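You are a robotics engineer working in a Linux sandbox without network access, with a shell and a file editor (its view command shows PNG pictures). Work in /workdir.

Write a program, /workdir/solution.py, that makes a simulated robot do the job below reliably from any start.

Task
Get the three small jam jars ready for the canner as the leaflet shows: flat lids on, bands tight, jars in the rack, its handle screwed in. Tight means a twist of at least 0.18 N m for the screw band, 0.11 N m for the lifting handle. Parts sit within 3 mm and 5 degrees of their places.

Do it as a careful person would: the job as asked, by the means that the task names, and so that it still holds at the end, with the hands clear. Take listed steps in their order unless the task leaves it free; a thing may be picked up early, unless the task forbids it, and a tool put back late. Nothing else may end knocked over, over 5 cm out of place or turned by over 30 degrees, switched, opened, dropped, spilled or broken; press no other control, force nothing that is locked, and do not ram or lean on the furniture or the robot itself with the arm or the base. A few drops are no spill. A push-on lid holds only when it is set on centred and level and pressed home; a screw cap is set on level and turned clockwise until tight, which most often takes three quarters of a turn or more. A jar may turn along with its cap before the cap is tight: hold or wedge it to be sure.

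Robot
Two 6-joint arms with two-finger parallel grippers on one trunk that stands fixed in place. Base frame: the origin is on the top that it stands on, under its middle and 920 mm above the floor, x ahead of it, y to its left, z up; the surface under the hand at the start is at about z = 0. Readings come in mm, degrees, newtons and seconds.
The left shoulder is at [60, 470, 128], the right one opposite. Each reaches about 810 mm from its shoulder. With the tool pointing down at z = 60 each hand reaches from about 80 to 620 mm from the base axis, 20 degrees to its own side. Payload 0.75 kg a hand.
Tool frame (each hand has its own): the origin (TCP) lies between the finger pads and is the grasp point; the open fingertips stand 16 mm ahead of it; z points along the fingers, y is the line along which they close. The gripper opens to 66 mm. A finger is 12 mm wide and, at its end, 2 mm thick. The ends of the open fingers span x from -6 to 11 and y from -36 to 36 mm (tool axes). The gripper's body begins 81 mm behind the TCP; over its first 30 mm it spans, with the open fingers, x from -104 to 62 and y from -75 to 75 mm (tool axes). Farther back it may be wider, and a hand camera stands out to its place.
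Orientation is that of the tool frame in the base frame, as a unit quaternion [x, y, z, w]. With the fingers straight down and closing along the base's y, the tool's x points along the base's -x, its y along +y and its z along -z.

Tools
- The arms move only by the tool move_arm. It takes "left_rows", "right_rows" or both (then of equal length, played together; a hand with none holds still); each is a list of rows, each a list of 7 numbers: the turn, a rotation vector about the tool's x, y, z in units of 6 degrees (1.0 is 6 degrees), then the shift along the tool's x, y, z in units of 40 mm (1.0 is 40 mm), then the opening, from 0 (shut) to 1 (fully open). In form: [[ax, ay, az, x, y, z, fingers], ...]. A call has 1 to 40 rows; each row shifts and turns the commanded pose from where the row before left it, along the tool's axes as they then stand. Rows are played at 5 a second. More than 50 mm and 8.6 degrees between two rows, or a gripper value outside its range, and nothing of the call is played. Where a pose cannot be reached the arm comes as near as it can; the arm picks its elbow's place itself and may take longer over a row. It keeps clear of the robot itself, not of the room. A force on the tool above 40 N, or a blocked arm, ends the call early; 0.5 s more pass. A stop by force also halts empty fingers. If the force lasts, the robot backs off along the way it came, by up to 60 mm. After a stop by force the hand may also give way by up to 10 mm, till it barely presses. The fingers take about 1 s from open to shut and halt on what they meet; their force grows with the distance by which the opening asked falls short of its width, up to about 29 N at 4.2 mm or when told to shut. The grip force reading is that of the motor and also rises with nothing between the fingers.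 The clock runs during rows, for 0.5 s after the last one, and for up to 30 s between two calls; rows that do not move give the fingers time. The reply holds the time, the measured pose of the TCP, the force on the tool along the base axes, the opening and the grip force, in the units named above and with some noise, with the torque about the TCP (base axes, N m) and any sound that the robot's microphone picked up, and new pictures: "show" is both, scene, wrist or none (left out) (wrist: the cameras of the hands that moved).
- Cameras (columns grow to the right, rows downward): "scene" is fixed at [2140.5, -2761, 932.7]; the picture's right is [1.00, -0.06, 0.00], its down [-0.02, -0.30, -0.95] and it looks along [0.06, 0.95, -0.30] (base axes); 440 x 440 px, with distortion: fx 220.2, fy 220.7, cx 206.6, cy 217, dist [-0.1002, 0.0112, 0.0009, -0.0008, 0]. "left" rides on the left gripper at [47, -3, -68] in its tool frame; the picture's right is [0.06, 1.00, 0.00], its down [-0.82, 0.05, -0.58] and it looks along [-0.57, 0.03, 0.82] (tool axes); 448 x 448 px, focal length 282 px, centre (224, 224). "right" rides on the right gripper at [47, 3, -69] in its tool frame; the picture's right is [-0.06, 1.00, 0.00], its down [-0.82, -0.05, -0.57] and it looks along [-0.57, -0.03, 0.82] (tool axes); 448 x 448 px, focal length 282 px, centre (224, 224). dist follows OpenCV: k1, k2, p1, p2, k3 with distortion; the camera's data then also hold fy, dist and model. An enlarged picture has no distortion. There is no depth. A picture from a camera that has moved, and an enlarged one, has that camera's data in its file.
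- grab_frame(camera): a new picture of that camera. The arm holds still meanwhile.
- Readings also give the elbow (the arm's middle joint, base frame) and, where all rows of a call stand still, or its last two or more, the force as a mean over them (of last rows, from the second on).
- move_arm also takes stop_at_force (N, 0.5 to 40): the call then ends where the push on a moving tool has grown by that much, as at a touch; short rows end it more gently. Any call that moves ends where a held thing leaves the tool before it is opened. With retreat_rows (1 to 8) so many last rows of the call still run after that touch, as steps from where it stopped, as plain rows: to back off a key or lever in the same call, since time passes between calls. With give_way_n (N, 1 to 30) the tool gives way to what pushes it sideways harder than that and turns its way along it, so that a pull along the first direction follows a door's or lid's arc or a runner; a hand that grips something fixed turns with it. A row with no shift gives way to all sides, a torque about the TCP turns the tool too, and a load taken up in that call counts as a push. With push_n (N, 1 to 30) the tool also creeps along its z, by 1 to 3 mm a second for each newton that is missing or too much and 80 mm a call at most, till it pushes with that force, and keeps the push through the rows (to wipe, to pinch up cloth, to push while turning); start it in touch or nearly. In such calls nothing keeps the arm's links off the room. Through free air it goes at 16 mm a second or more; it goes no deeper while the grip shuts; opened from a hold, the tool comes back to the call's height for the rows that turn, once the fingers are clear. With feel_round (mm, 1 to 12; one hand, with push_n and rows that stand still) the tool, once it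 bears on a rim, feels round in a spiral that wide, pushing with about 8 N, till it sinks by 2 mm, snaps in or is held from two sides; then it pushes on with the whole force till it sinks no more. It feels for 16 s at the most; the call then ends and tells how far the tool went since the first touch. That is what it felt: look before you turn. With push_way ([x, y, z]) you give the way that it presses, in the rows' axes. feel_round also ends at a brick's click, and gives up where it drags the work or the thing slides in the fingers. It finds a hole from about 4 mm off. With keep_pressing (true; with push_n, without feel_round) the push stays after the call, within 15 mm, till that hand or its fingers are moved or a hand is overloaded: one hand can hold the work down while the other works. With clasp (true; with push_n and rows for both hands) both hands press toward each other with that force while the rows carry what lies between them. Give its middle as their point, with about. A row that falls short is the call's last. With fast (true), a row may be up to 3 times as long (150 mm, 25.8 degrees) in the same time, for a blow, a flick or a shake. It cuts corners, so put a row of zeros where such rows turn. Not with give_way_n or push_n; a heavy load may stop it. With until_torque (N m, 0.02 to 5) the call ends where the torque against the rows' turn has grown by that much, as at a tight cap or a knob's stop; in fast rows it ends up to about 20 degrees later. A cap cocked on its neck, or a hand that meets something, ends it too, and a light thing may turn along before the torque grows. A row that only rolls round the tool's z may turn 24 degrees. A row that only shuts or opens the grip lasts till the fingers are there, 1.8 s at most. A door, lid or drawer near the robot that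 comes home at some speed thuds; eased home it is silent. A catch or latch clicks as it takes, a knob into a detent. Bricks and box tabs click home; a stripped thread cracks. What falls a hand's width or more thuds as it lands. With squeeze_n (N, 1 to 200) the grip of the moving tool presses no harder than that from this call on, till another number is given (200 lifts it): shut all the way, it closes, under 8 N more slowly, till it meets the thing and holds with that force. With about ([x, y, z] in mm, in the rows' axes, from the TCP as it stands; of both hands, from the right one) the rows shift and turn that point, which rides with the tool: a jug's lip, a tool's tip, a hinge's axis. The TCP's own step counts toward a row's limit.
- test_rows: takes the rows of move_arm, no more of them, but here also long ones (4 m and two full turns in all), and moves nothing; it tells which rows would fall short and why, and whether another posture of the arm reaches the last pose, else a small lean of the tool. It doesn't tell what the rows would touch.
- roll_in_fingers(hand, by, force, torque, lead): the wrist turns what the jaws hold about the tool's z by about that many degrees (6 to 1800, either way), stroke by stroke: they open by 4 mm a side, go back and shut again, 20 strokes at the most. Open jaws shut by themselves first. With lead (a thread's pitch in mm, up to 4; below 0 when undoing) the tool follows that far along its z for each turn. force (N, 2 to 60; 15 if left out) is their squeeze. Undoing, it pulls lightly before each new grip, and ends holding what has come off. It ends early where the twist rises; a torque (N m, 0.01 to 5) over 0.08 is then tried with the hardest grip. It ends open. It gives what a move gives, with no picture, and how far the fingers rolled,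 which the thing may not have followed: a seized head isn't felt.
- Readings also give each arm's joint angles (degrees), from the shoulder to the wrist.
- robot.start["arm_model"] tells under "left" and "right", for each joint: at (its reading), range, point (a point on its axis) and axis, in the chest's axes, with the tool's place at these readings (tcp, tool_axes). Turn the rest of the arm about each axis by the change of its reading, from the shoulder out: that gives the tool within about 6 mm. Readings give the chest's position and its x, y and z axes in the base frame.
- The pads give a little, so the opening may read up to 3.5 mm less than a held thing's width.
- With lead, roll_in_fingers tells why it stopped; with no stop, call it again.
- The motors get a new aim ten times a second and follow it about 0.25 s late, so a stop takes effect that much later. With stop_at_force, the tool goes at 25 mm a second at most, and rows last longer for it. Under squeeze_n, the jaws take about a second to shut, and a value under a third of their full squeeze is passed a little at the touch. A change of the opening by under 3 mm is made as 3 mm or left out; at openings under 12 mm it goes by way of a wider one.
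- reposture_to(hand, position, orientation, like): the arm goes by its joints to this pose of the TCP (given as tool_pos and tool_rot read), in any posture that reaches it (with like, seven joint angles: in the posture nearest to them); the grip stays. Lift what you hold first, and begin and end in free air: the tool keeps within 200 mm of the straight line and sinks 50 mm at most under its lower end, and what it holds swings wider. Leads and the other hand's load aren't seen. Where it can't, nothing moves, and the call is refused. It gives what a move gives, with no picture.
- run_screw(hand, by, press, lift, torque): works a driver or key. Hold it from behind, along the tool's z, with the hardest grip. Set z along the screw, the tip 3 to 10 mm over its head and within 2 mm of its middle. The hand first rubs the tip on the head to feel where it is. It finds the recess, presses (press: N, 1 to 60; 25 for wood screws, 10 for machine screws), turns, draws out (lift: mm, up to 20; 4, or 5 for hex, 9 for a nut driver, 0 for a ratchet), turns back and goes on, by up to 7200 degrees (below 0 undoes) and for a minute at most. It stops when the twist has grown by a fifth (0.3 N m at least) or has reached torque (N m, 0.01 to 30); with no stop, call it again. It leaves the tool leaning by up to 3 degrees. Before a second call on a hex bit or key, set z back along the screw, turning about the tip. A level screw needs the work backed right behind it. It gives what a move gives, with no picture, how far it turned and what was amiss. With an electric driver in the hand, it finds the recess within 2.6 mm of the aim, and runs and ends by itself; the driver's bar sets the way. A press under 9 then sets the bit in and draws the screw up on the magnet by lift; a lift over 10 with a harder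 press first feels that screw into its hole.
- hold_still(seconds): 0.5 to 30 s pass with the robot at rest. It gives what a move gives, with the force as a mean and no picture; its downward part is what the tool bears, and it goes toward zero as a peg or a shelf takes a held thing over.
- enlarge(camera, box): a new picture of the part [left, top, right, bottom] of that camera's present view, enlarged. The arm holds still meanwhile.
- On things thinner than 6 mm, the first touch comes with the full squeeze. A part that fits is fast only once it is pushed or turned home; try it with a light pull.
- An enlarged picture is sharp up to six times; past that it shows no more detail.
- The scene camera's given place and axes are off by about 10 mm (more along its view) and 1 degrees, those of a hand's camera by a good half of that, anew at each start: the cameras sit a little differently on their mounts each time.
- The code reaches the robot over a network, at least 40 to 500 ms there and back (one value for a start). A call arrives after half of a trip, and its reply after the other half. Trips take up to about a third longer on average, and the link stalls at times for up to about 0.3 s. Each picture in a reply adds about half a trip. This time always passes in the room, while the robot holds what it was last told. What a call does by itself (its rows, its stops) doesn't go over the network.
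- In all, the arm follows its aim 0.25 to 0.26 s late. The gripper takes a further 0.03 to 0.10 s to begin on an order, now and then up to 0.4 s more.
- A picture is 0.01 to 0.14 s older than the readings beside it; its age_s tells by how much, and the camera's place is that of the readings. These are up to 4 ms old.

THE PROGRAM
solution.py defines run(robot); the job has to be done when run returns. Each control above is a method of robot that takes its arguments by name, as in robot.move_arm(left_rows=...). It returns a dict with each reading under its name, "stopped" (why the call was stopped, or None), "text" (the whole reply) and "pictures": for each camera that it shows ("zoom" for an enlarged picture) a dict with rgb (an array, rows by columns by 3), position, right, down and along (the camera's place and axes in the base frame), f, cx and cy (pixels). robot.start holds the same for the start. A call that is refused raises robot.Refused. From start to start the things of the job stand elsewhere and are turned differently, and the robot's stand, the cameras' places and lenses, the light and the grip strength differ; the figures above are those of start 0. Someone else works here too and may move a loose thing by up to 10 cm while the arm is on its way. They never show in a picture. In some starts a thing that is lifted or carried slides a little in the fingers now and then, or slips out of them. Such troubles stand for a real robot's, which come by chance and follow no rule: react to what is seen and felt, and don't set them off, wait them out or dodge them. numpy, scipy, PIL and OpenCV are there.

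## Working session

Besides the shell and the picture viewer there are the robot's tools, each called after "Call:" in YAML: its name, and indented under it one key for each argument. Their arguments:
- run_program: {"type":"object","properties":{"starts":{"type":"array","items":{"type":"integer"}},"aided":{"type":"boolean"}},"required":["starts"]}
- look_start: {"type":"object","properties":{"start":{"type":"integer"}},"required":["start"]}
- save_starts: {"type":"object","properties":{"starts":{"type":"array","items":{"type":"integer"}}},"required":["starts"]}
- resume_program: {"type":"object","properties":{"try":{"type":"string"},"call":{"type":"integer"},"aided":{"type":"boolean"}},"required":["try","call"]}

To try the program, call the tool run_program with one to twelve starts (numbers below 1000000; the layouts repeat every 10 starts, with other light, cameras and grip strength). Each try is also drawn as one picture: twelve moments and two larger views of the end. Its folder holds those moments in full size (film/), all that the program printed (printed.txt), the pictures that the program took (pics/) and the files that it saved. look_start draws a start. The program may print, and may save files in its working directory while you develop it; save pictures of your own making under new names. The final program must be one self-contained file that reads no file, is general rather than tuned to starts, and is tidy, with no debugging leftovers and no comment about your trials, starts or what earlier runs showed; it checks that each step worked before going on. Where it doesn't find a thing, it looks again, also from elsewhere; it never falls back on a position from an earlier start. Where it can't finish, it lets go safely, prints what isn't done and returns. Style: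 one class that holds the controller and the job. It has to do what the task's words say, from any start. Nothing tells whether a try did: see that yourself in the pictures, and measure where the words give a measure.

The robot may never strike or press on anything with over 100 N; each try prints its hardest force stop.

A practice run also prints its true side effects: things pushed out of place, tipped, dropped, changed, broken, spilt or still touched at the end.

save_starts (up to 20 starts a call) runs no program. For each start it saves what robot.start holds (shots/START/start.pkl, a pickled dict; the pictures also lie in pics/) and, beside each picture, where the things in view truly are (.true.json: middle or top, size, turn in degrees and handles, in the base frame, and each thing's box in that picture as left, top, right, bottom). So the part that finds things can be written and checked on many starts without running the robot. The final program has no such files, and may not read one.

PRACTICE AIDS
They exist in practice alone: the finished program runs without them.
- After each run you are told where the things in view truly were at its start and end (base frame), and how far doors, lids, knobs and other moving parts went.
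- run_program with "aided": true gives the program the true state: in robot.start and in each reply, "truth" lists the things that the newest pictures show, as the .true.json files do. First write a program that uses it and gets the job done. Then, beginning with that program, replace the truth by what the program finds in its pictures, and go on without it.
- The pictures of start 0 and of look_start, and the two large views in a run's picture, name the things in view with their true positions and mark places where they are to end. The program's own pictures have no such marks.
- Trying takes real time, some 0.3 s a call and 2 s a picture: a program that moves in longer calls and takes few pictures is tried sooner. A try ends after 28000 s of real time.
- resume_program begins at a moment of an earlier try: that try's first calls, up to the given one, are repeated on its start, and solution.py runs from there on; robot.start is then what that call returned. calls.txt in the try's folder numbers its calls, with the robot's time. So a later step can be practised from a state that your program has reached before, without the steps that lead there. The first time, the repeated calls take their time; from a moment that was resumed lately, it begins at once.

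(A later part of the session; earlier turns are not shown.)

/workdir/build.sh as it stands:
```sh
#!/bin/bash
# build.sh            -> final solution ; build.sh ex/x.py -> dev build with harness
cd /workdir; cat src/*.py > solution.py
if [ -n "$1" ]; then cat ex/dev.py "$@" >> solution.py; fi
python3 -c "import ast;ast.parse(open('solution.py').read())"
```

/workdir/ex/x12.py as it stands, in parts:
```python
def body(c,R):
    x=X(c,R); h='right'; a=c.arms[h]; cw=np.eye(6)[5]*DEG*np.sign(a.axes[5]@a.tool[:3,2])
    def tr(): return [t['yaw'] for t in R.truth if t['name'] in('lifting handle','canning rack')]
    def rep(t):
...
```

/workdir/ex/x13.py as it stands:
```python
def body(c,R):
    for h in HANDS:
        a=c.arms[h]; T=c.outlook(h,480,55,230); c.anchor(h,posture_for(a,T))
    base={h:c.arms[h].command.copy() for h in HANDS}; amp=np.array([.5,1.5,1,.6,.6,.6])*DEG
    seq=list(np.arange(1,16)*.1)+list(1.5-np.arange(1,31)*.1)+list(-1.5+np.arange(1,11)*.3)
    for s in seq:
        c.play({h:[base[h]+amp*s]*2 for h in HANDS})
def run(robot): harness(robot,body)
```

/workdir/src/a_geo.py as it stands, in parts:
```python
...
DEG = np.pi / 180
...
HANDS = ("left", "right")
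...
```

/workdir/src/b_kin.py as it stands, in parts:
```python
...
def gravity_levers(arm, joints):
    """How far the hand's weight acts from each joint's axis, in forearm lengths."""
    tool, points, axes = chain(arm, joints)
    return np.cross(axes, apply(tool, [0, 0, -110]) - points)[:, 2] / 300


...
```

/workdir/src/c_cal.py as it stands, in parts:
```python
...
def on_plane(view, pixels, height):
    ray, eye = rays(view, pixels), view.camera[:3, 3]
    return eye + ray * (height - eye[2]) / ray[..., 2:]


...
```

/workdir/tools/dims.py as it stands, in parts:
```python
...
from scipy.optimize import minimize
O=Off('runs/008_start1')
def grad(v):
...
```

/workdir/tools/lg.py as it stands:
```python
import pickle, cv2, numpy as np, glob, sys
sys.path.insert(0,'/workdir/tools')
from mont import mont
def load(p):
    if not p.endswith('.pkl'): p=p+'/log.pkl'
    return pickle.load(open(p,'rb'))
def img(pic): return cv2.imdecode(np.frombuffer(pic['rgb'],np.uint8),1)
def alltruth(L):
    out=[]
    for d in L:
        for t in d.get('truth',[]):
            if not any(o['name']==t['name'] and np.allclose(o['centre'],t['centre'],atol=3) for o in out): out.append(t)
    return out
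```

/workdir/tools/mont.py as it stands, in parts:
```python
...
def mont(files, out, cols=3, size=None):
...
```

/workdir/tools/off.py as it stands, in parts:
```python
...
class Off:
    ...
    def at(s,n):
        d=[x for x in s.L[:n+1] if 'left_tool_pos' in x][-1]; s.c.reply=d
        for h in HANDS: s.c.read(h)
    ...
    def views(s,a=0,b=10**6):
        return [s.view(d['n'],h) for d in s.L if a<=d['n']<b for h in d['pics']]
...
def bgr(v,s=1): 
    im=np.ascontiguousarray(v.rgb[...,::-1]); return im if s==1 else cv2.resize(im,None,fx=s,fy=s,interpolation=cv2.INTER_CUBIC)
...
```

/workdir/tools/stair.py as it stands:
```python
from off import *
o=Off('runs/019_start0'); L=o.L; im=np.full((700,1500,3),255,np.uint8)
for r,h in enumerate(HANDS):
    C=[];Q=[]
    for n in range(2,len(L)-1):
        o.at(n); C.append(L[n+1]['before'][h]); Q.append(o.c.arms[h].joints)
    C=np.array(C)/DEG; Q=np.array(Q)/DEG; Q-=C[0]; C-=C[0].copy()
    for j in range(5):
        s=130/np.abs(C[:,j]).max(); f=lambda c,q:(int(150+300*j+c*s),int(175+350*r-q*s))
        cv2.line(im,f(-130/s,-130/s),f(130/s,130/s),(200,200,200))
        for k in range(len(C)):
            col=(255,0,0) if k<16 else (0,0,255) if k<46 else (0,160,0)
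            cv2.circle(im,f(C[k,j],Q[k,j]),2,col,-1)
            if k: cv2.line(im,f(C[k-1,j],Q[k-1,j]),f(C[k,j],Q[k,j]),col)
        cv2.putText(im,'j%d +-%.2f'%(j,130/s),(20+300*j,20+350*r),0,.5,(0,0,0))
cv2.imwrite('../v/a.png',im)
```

View /workdir/v/a.png

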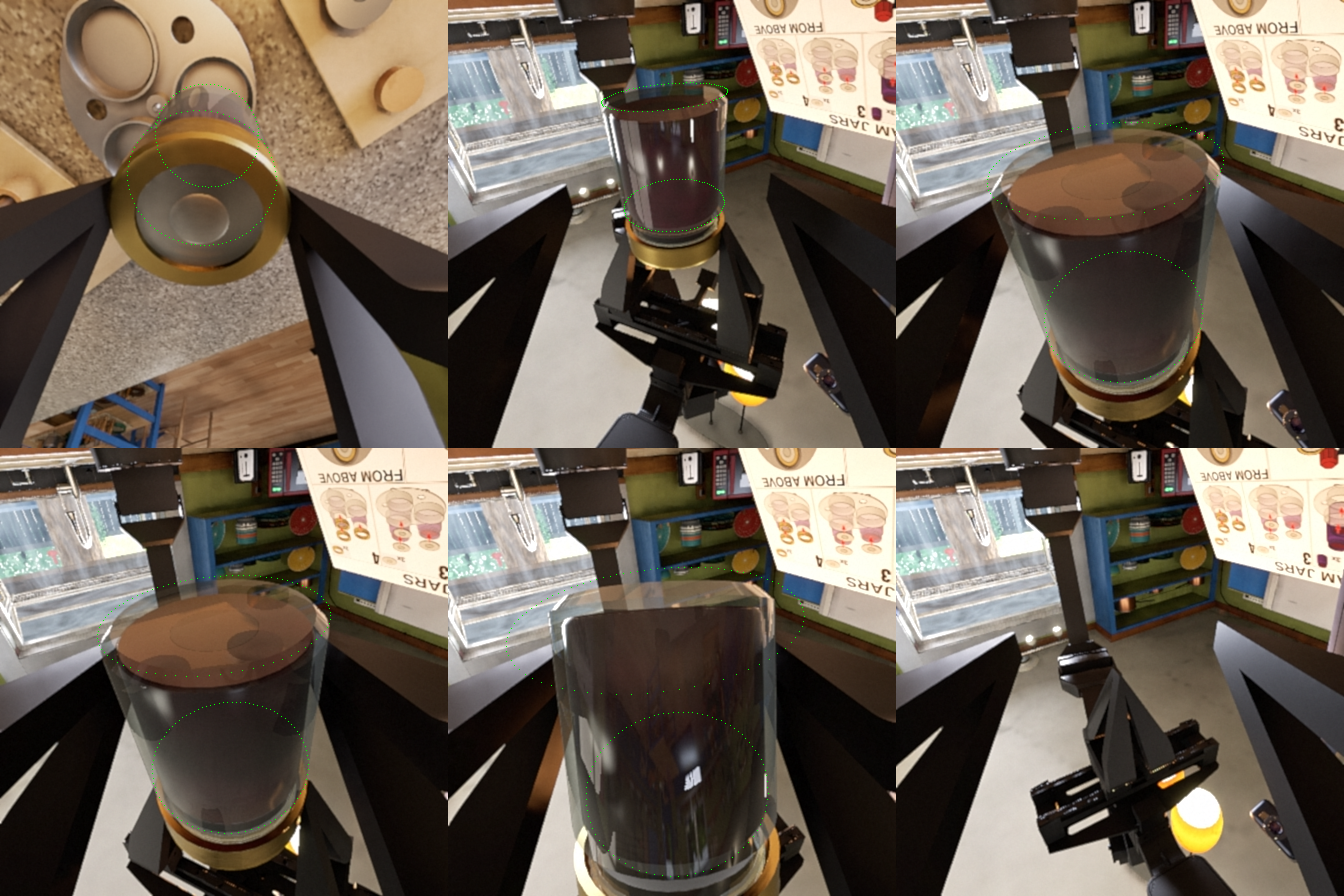

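```bash
cd /workdir && sed -i 's/480,55,230/480,35,230/' ex/x13.py && ./build.sh ex/x13.py && sed -i 's/019_start0/020_start0/' tools/stair.py
```

```text
(no output)
```

Call:
run_program:
  starts: [0]
  aided: true

```text
start 0: the program ran to its end; ended at 58 s after 57 calls; force stops 0; side effects: none; picture: runs/020_start0/film.png
truly, at the start (base frame, mm): canning rack middle [157.0, -18.0, 17.0], turned 93.0 degrees; small jam jar middle [327.0, -220.0, 38.0], turned -46.0 degrees; small jam jar middle [20.0, -191.0, 38.0], turned 45.0 degrees; small jam jar middle [158.0, -287.0, 48.0], turned 97.0 degrees; jam board middle [187.0, -243.0, 20.0], turned 97.0 degrees; band board middle [166.0, 200.0, 12.0], turned 96.0 degrees
truly, at the end (base frame, mm): canning rack middle [157.0, -18.0, 17.0], turned 93.0 degrees; small jam jar middle [327.0, -220.0, 38.0], turned -46.0 degrees; small jam jar middle [20.0, -191.0, 38.0], turned 45.0 degrees; small jam jar middle [158.0, -287.0, 48.0], turned 97.0 degrees; jam board middle [187.0, -243.0, 20.0], turned 97.0 degrees; band board middle [166.0, 200.0, 12.0], turned 96.0 degrees
```

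```bash
cd /workdir/tools && python3 stair.py
```

```text
(no output)
```

View /workdir/v/a.png

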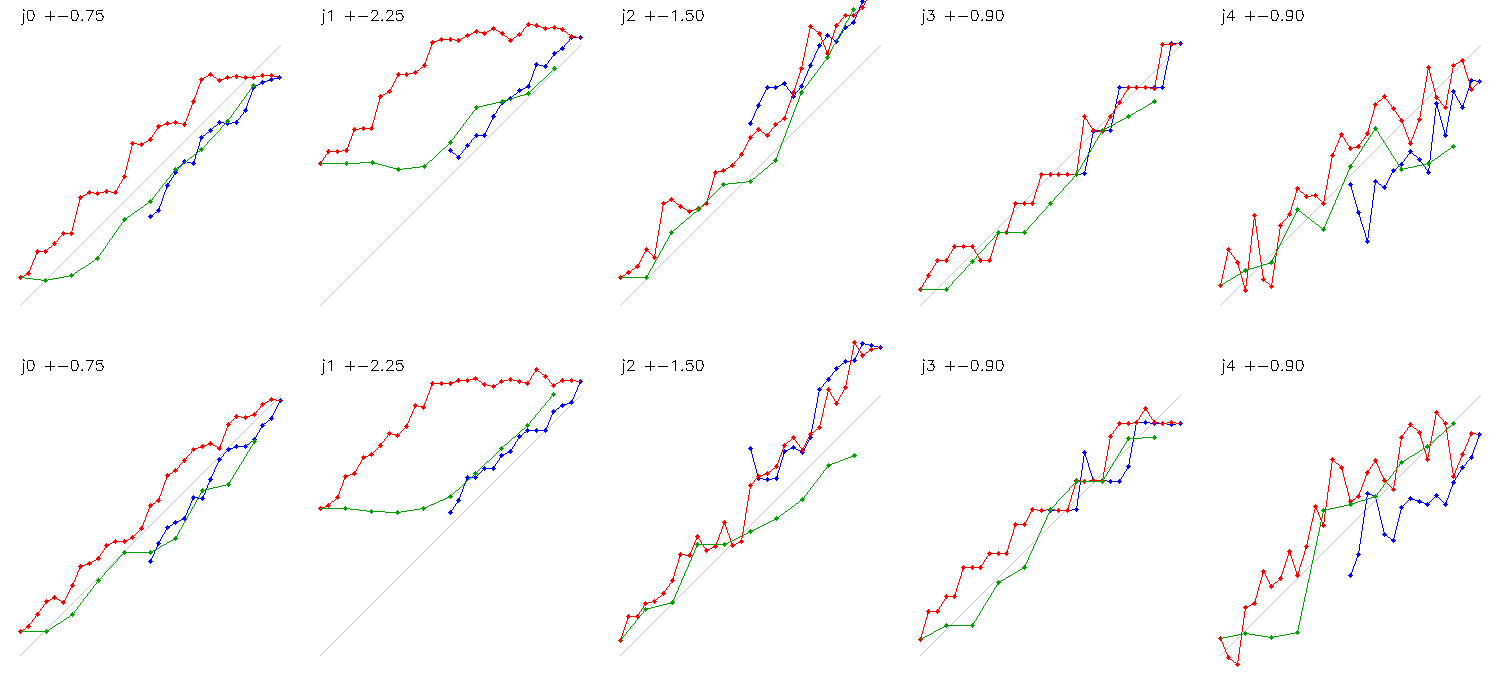

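```bash
cd /workdir/tools && cat > lagfit.py <<'E'
from off import *
X=[];Z=[]
for run in ['014_start%d'%s for s in range(40,50)]+['009_start0','020_start0','016_start0','008_start1']:
    o=Off('runs/'+run); L=o.L; prev={}
    for n in range(1,len(L)-1):
        d=L[n]
        if 'left_tool_pos' not in d or 'before' not in L[n+1]: continue
        if run=='009_start0' and n>98: break
        if run=='016_start0' and not 192<n<234: continue
        o.at(n)
        for h in HANDS:
            a=o.c.arms[h]
            if h in prev and h+'_rows' in d['args']:
                X.append(np.r_[(a.joints-prev[h])/DEG,(L[n+1]['before'][h]-a.joints)/DEG,gravity_levers(a,a.joints),run.startswith('014')])
                if not np.any(np.array(d['args'][h+'_rows'])[:,:6].round(6)): Z.append((a.joints-prev[h])/DEG)
            prev[h]=a.joints
X=np.array(X); print(np.array(Z))
for j in range(6):
    for lo,hi in ((.25,1.5),(1.5,400)):
        m=(abs(X[:,j])>lo)&(abs(X[:,j])<hi); A=np.c_[np.sign(X[m,j]),X[m,12+j]*(j in(1,2,4)),np.ones(m.sum())*(j in (1,2))]; w=np.linalg.lstsq(A,X[m,6+j],rcond=None)[0]
        print(j,lo,m.sum(),'width %.2f grav %.2f const %.2f'%tuple(w),'res %.2f'%np.std(A@w-X[m,6+j]),'lever',X[m,12+j].mean().round(2))
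E
python3 lagfit.py
```

```text
[[-0.02 -0.04  0.06 -0.   -0.01 -0.02]
 [-0.23 -0.09  0.25 -0.01 -0.06 -0.14]
 [ 0.03  0.06 -0.12  0.01  0.16  0.03]
 [-0.33  0.06  0.15 -0.02 -0.01 -0.33]
 [ 0.   -0.04  0.05  0.   -0.01  0.  ]
 [ 0.38 -0.12 -0.07 -0.    0.09  0.28]
 [ 0.01 -0.12  0.11  0.   -0.09  0.01]
 [-0.04 -0.15  0.28 -0.01  0.17 -0.14]
 [ 0.01 -0.    0.03  0.    0.07  0.01]
 [-0.11 -0.13  0.05  0.08  0.08 -0.11]
 [ 0.01 -0.06  0.07  0.   -0.01  0.01]
 [-0.06  0.02 -0.25  0.01  0.24 -0.05]
 [-0.02 -0.06  0.05 -0.    0.01 -0.02]
 [ 0.    0.09  0.03 -0.02  0.28 -0.1 ]
 [-0.02  0.02  0.02 -0.    0.07 -0.02]
 [ 0.06 -0.1  -0.11 -0.01  0.31 -0.04]
 [ 0.01  0.    0.01  0.    0.09  0.01]
 [-0.09 -0.1  -0.12 -0.1   0.22 -0.09]
 [-0.07  0.02  0.02  0.09  0.07 -0.08]
 [-0.14 -0.08  0.11 -0.01  0.37 -0.05]
 [ 0.    0.02  0.02  0.    0.07  0.  ]
 [ 0.01  0.01 -0.13  0.    0.23  0.01]
 [-0.03 -0.07  0.14 -0.   -0.07 -0.02]
 [-0.04  0.01  0.8  -0.   -0.8   0.16]
 [ 0.01 -0.05  0.06 -0.   -0.    0.01]
 [ 0.01  0.05  0.05 -0.   -0.09 -0.29]
 [ 0.02 -0.06  0.13 -0.   -0.17 -0.38]
 [ 0.08 -0.   -0.27 -0.1   0.47  0.09]
 [ 0.01 -0.06  0.07  0.   -0.01  0.01]
 [-0.14 -0.03  0.11  0.01  0.02 -0.04]
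 [-0.04  0.   -0.02  0.15  0.12 -0.08]]
0 0.25 21 width 0.06 grav 0.00 const 0.00 res 0.16 lever 0.0
0 1.5 230 width 0.16 grav 0.00 const 0.00 res 0.19 lever 0.0
1 0.25 60 width 0.59 grav 1.16 const 0.55 res 0.50 lever -1.14
1 1.5 198 width 0.77 grav 0.95 const 0.19 res 0.21 lever -1.01
2 0.25 81 width 0.10 grav 1.49 const 1.10 res 0.31 lever -0.94
2 1.5 208 width 0.42 grav -0.04 const -0.33 res 0.28 lever -0.98
3 0.25 37 width -0.06 grav 0.00 const 0.00 res 0.11 lever 0.0
3 1.5 123 width 0.19 grav 0.00 const 0.00 res 0.19 lever 0.0
4 0.25 73 width 0.01 grav 2.37 const 0.00 res 0.19 lever 0.02
4 1.5 201 width 0.23 grav 0.69 const 0.00 res 0.23 lever -0.0
5 0.25 68 width -0.05 grav 0.00 const 0.00 res 0.21 lever -0.0
5 1.5 150 width 0.16 grav 0.00 const 0.00 res 0.26 lever -0.0
```

```bash
cd /workdir/tools
cat > t3.py <<'E'
from off import *
o=Off('runs/008_start1'); vs=[v for v in o.views(15)]; ims=[]
T=alltruth(o.L)
for v in vs:
    if v.lens[0,0]<400: continue
    c=on_plane(v,[224,224],45); t=min(T,key=lambda t:np.linalg.norm(np.subtract(t['centre'],c)))
    if t['name'] in('small jam jar','lifting handle'): ims.append(bgr(v))
o=Off('runs/016_start0'); ims+= [bgr(v) for v in o.views(205,240)]
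print(len(ims)); mont(ims[:15],'../v/a.png',5,310)
E
python3 t3.py
```

```text
14
```

View /workdir/v/a.png

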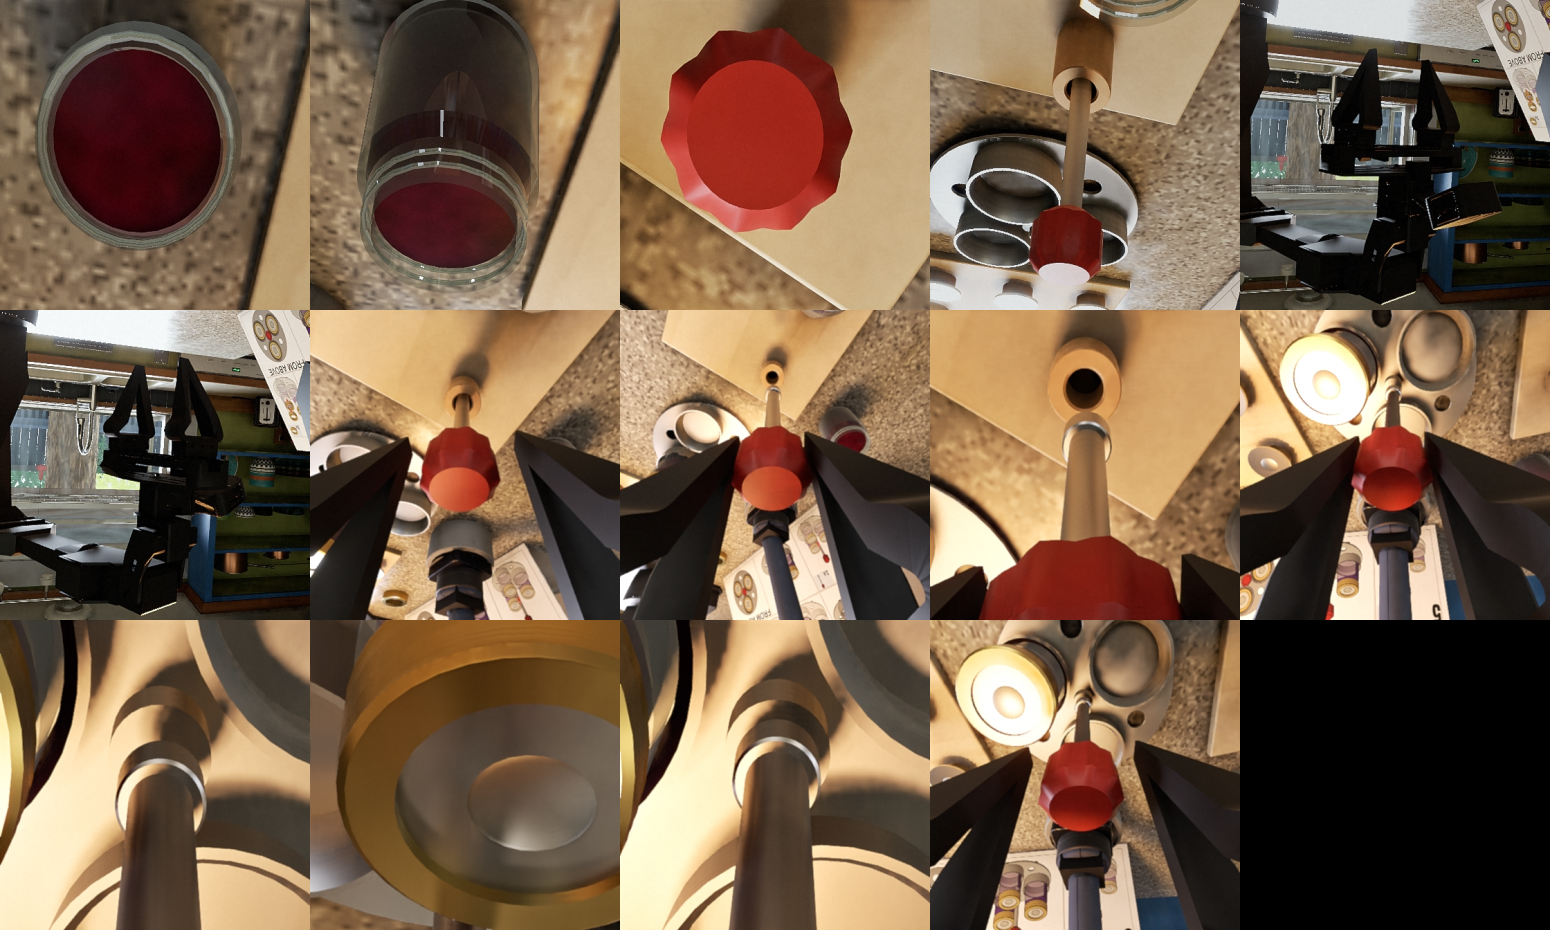

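```bash
cd /workdir; cat build.sh; wc -l src/*.py ex/*.py tools/*.py; cat src/a_geo.py src/b_kin.py
```

```text
#!/bin/bash
# build.sh            -> final solution ; build.sh ex/x.py -> dev build with harness
cd /workdir; cat src/*.py > solution.py
if [ -n "$1" ]; then cat ex/dev.py "$@" >> solution.py; fi
python3 -c "import ast;ast.parse(open('solution.py').read())"
   95 src/a_geo.py
   93 src/b_kin.py
  145 src/c_cal.py
  152 src/d_fit.py
   73 src/e_find.py
  204 src/m_ctl.py
   79 ex/base.py
   44 ex/dev.py
   10 ex/e1.py
   22 ex/e2.py
   39 ex/h.py
    3 ex/s1.py
   30 ex/x10.py
   21 ex/x11.py
   12 ex/x12.py
    8 ex/x13.py
   29 ex/x3.py
   17 ex/x4.py
   16 ex/x5.py
   15 ex/x6.py
   17 ex/x7.py
   28 ex/x8.py
   19 ex/x9.py
  106 tools/ba.py
    9 tools/cache.py
   11 tools/creep.py
   26 tools/det1.py
   32 tools/dims.py
   35 tools/fitk.py
   21 tools/lagfit.py
    6 tools/leaf.py
   13 tools/lg.py
    2 tools/look1.py
   17 tools/mont.py
   36 tools/off.py
   10 tools/pole.py
   16 tools/stair.py
   21 tools/stiff.py
   10 tools/stiff2.py
    5 tools/t1.py
    9 tools/t2.py
    9 tools/t3.py
 1565 total
"""Gets three jam jars ready for the canner: jars into the rack, lids, bands, lifting handle."""
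from types import SimpleNamespace

import cv2
import numpy as np
from scipy.spatial.transform import Rotation

# Lengths are in mm, angles in radians; a pose is a 4 x 4 matrix in the base frame.
DEG = np.pi / 180
UP = np.array([0.0, 0.0, 1.0])
HANDS = ("left", "right")
OTHER = {"left": "right", "right": "left"}
FULL_OPENING = 66.0


# ---------------------------------------------------------------- geometry

def turn(vector):
    return cv2.Rodrigues(np.asarray(vector, float))[0]


def turn_vector(rotation):
    return Rotation.from_matrix(rotation).as_rotvec()


def pose(rotation, position):
    frame = np.eye(4)
    frame[:3, :3], frame[:3, 3] = rotation, position
    return frame


def inverse(frame):
    return pose(frame[:3, :3].T, -frame[:3, :3].T @ frame[:3, 3])


def apply(frame, points):
    return np.asarray(points) @ frame[:3, :3].T + frame[:3, 3]


def shifted(frame, offset):
    return pose(frame[:3, :3], frame[:3, 3] + offset)


def nudged(frame, step):
    """The frame shifted by step[:3] and turned about its own origin by step[3:] (base axes)."""
    return pose(turn(step[3:]) @ frame[:3, :3], frame[:3, 3] + step[:3])


def difference(frame, reference):
    return np.r_[frame[:3, 3] - reference[:3, 3], turn_vector(frame[:3, :3] @ reference[:3, :3].T)]


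def swung(frame, point, vector):
    """The frame turned about an axis through a point."""
    rotation = turn(vector)
    return pose(rotation, point - rotation @ point) @ frame


def unit(vector):
    return np.asarray(vector, float) / max(np.linalg.norm(vector), 1e-9)


def wrap(angle):
    return (angle + np.pi) % (2 * np.pi) - np.pi


def angle_between(a, b):
    return np.arctan2(np.linalg.norm(np.cross(a, b)), np.dot(a, b))


def turn_between(a, b):
    """Rotation vector of the shortest turn that takes direction a to direction b."""
    return unit(np.cross(a, b)) * angle_between(a, b)


def level(azimuth):
    return np.array([np.cos(azimuth), np.sin(azimuth), 0.0])


def azimuth_of(vector):
    return np.arctan2(vector[1], vector[0])


def pointing(azimuth, lean=0.0, roll=0.0):
    """Fingers down, leaning out towards the azimuth; unrolled, the camera looks that way too."""
    return turn([0, 0, azimuth]) @ turn([0, -lean, 0]) @ np.diag([-1.0, 1, -1]) @ turn([0, 0, roll])


def line(start, end, step=30.0, step_turn=6 * DEG):
    change = difference(end, start)
    count = max(1, int(np.ceil(max(np.linalg.norm(change[:3]) / step,
                                   np.linalg.norm(change[3:]) / step_turn))))
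    return [nudged(start, change * k / count) for k in range(1, count + 1)]


# ---------------------------------------------------------------- arm kinematics

JOINTS = [0, 1, 3, 4, 5, 6]
# An arm's errors: joint offsets, place of its foot, camera mount, sag of three joints by gravity.
OFFSETS, FOOT, MOUNT, SAG = slice(0, 6), slice(6, 12), slice(12, 18), slice(18, 21)
ERROR_SPREAD = np.r_[np.array([1.5, 1, 1, 5, 2.5, 1.5]) * DEG, [4, 4, 1.5], [0.3 * DEG] * 3,
                     [6, 6, 6], [1.5 * DEG] * 3, [0.4 * DEG] * 3]


def new_arm(start, hand):
    model = start["arm_model"][hand]
    chest = pose(Rotation.from_matrix(np.transpose(start["chest axes"])).as_matrix(),
                 start["chest position"])
    axes = np.array(model["axis"])[JOINTS] @ chest[:3, :3].T
    tool_axes = Rotation.from_matrix(np.transpose(model["tool_axes"])).as_matrix()
    arm = SimpleNamespace(
        at=np.array(model["at"])[JOINTS] * DEG, limits=np.array(model["range"])[JOINTS] * DEG,
        points=apply(chest, np.array(model["point"])[JOINTS]),
        axes=axes / np.linalg.norm(axes, axis=1)[:, None],
        tool=chest @ pose(tool_axes, model["tcp"]), errors=np.zeros(len(ERROR_SPREAD)))
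    arm.shoulder = arm.points[1]
    arm.mount = inverse(arm.tool) @ stated_camera(start["pictures"][hand])
    arm.lens, arm.frame_size = lens_of(start["pictures"][hand]), len(start["pictures"][hand]["rgb"])
    return arm


def chain(arm, joints):
    """Pose of the tool, and a point on and the direction of each joint's axis."""
    frame, points, axes = np.eye(4), [], []
    for point, axis, angle in zip(arm.points, arm.axes, joints - arm.at):
        points.append(frame[:3, :3] @ point + frame[:3, 3])
        axes.append(frame[:3, :3] @ axis)
        rotation = turn(axis * angle)
        frame = frame @ pose(rotation, point - rotation @ point)
    return frame @ arm.tool, np.array(points), np.array(axes)


def gravity_levers(arm, joints):
    """How far the hand's weight acts from each joint's axis, in forearm lengths."""
    tool, points, axes = chain(arm, joints)
    return np.cross(axes, apply(tool, [0, 0, -110]) - points)[:, 2] / 300


def true_tool(arm, joints, errors=None):
    """Where the tool really is at these joint readings."""
    errors = arm.errors if errors is None else errors
    bent = joints + errors[OFFSETS]
    bent[[1, 2, 4]] += errors[SAG] * gravity_levers(arm, joints)[[1, 2, 4]]
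    tool = swung(chain(arm, bent)[0], arm.shoulder, errors[FOOT][3:])
    return shifted(tool, errors[FOOT][:3])


def true_mount(arm, errors=None):
    return nudged(arm.mount, (arm.errors if errors is None else errors)[MOUNT])


def joints_for(arm, target, guess, as_read=False):
    """Joint readings that put the tool at the target, or None where it is out of reach."""
    joints = np.array(guess, float)
    weights = np.array([1, 1, 1, 200, 200, 200.0])
    for _ in range(40):
        tool, points, axes = chain(arm, joints)
        miss = weights * difference(target, tool if as_read else true_tool(arm, joints))
        if np.abs(miss).max() < 0.02:
            return joints
        slope = weights[:, None] * np.vstack([np.cross(axes, tool[:3, 3] - points).T, axes.T])
        step = np.linalg.solve(slope.T @ slope + 9 * np.eye(6), slope.T @ miss)
        joints = np.clip(joints + step * min(1, 0.4 / np.abs(step).max()), *arm.limits.T)
    return None


def posture_for(arm, target):
    """Joint angles of the faultless arm for a tool pose, elbow up, or None."""
    elbow, wrist = arm.points[2] - arm.shoulder, arm.points[4] - arm.shoulder
    wanted = apply(target @ inverse(arm.tool), arm.points[4]) - arm.shoulder
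    upper, fore = np.linalg.norm(elbow), np.linalg.norm(wrist - elbow)
    if not 180 < np.linalg.norm(wanted) < upper + fore - 8:
        return None

    def angles(reach):
        span = np.linalg.norm(reach)
        rise = np.arcsin(reach[2] / span) + np.arccos((upper ** 2 + span ** 2 - fore ** 2) / (2 * upper * span))
        return np.array([azimuth_of(reach), rise, np.arccos((upper ** 2 + fore ** 2 - span ** 2) / (2 * upper * fore))])

    joints = np.r_[wrap(arm.at[:3] + angles(wrist) - angles(wanted)), 0, 0, 0]
    joints[0] = wrap(arm.at[0] + arm.axes[0, 2] * (azimuth_of(wanted) - azimuth_of(wrist)))
    straight, _, axes = chain(arm, joints)
    basis = np.c_[axes[3], axes[4], np.cross(axes[3], axes[4])]
    rest = basis.T @ target[:3, :3] @ straight[:3, :3].T @ basis
    side = 1 if rest[2, 0] < 0 else -1
    joints[3:] = (np.arctan2(side * rest[1, 0], -side * rest[2, 0]), side * np.arccos(np.clip(rest[0, 0], -1, 1)),
                  np.arctan2(side * rest[0, 1], side * rest[0, 2]) * np.sign(axes[3] @ axes[5]))
    return joints
```

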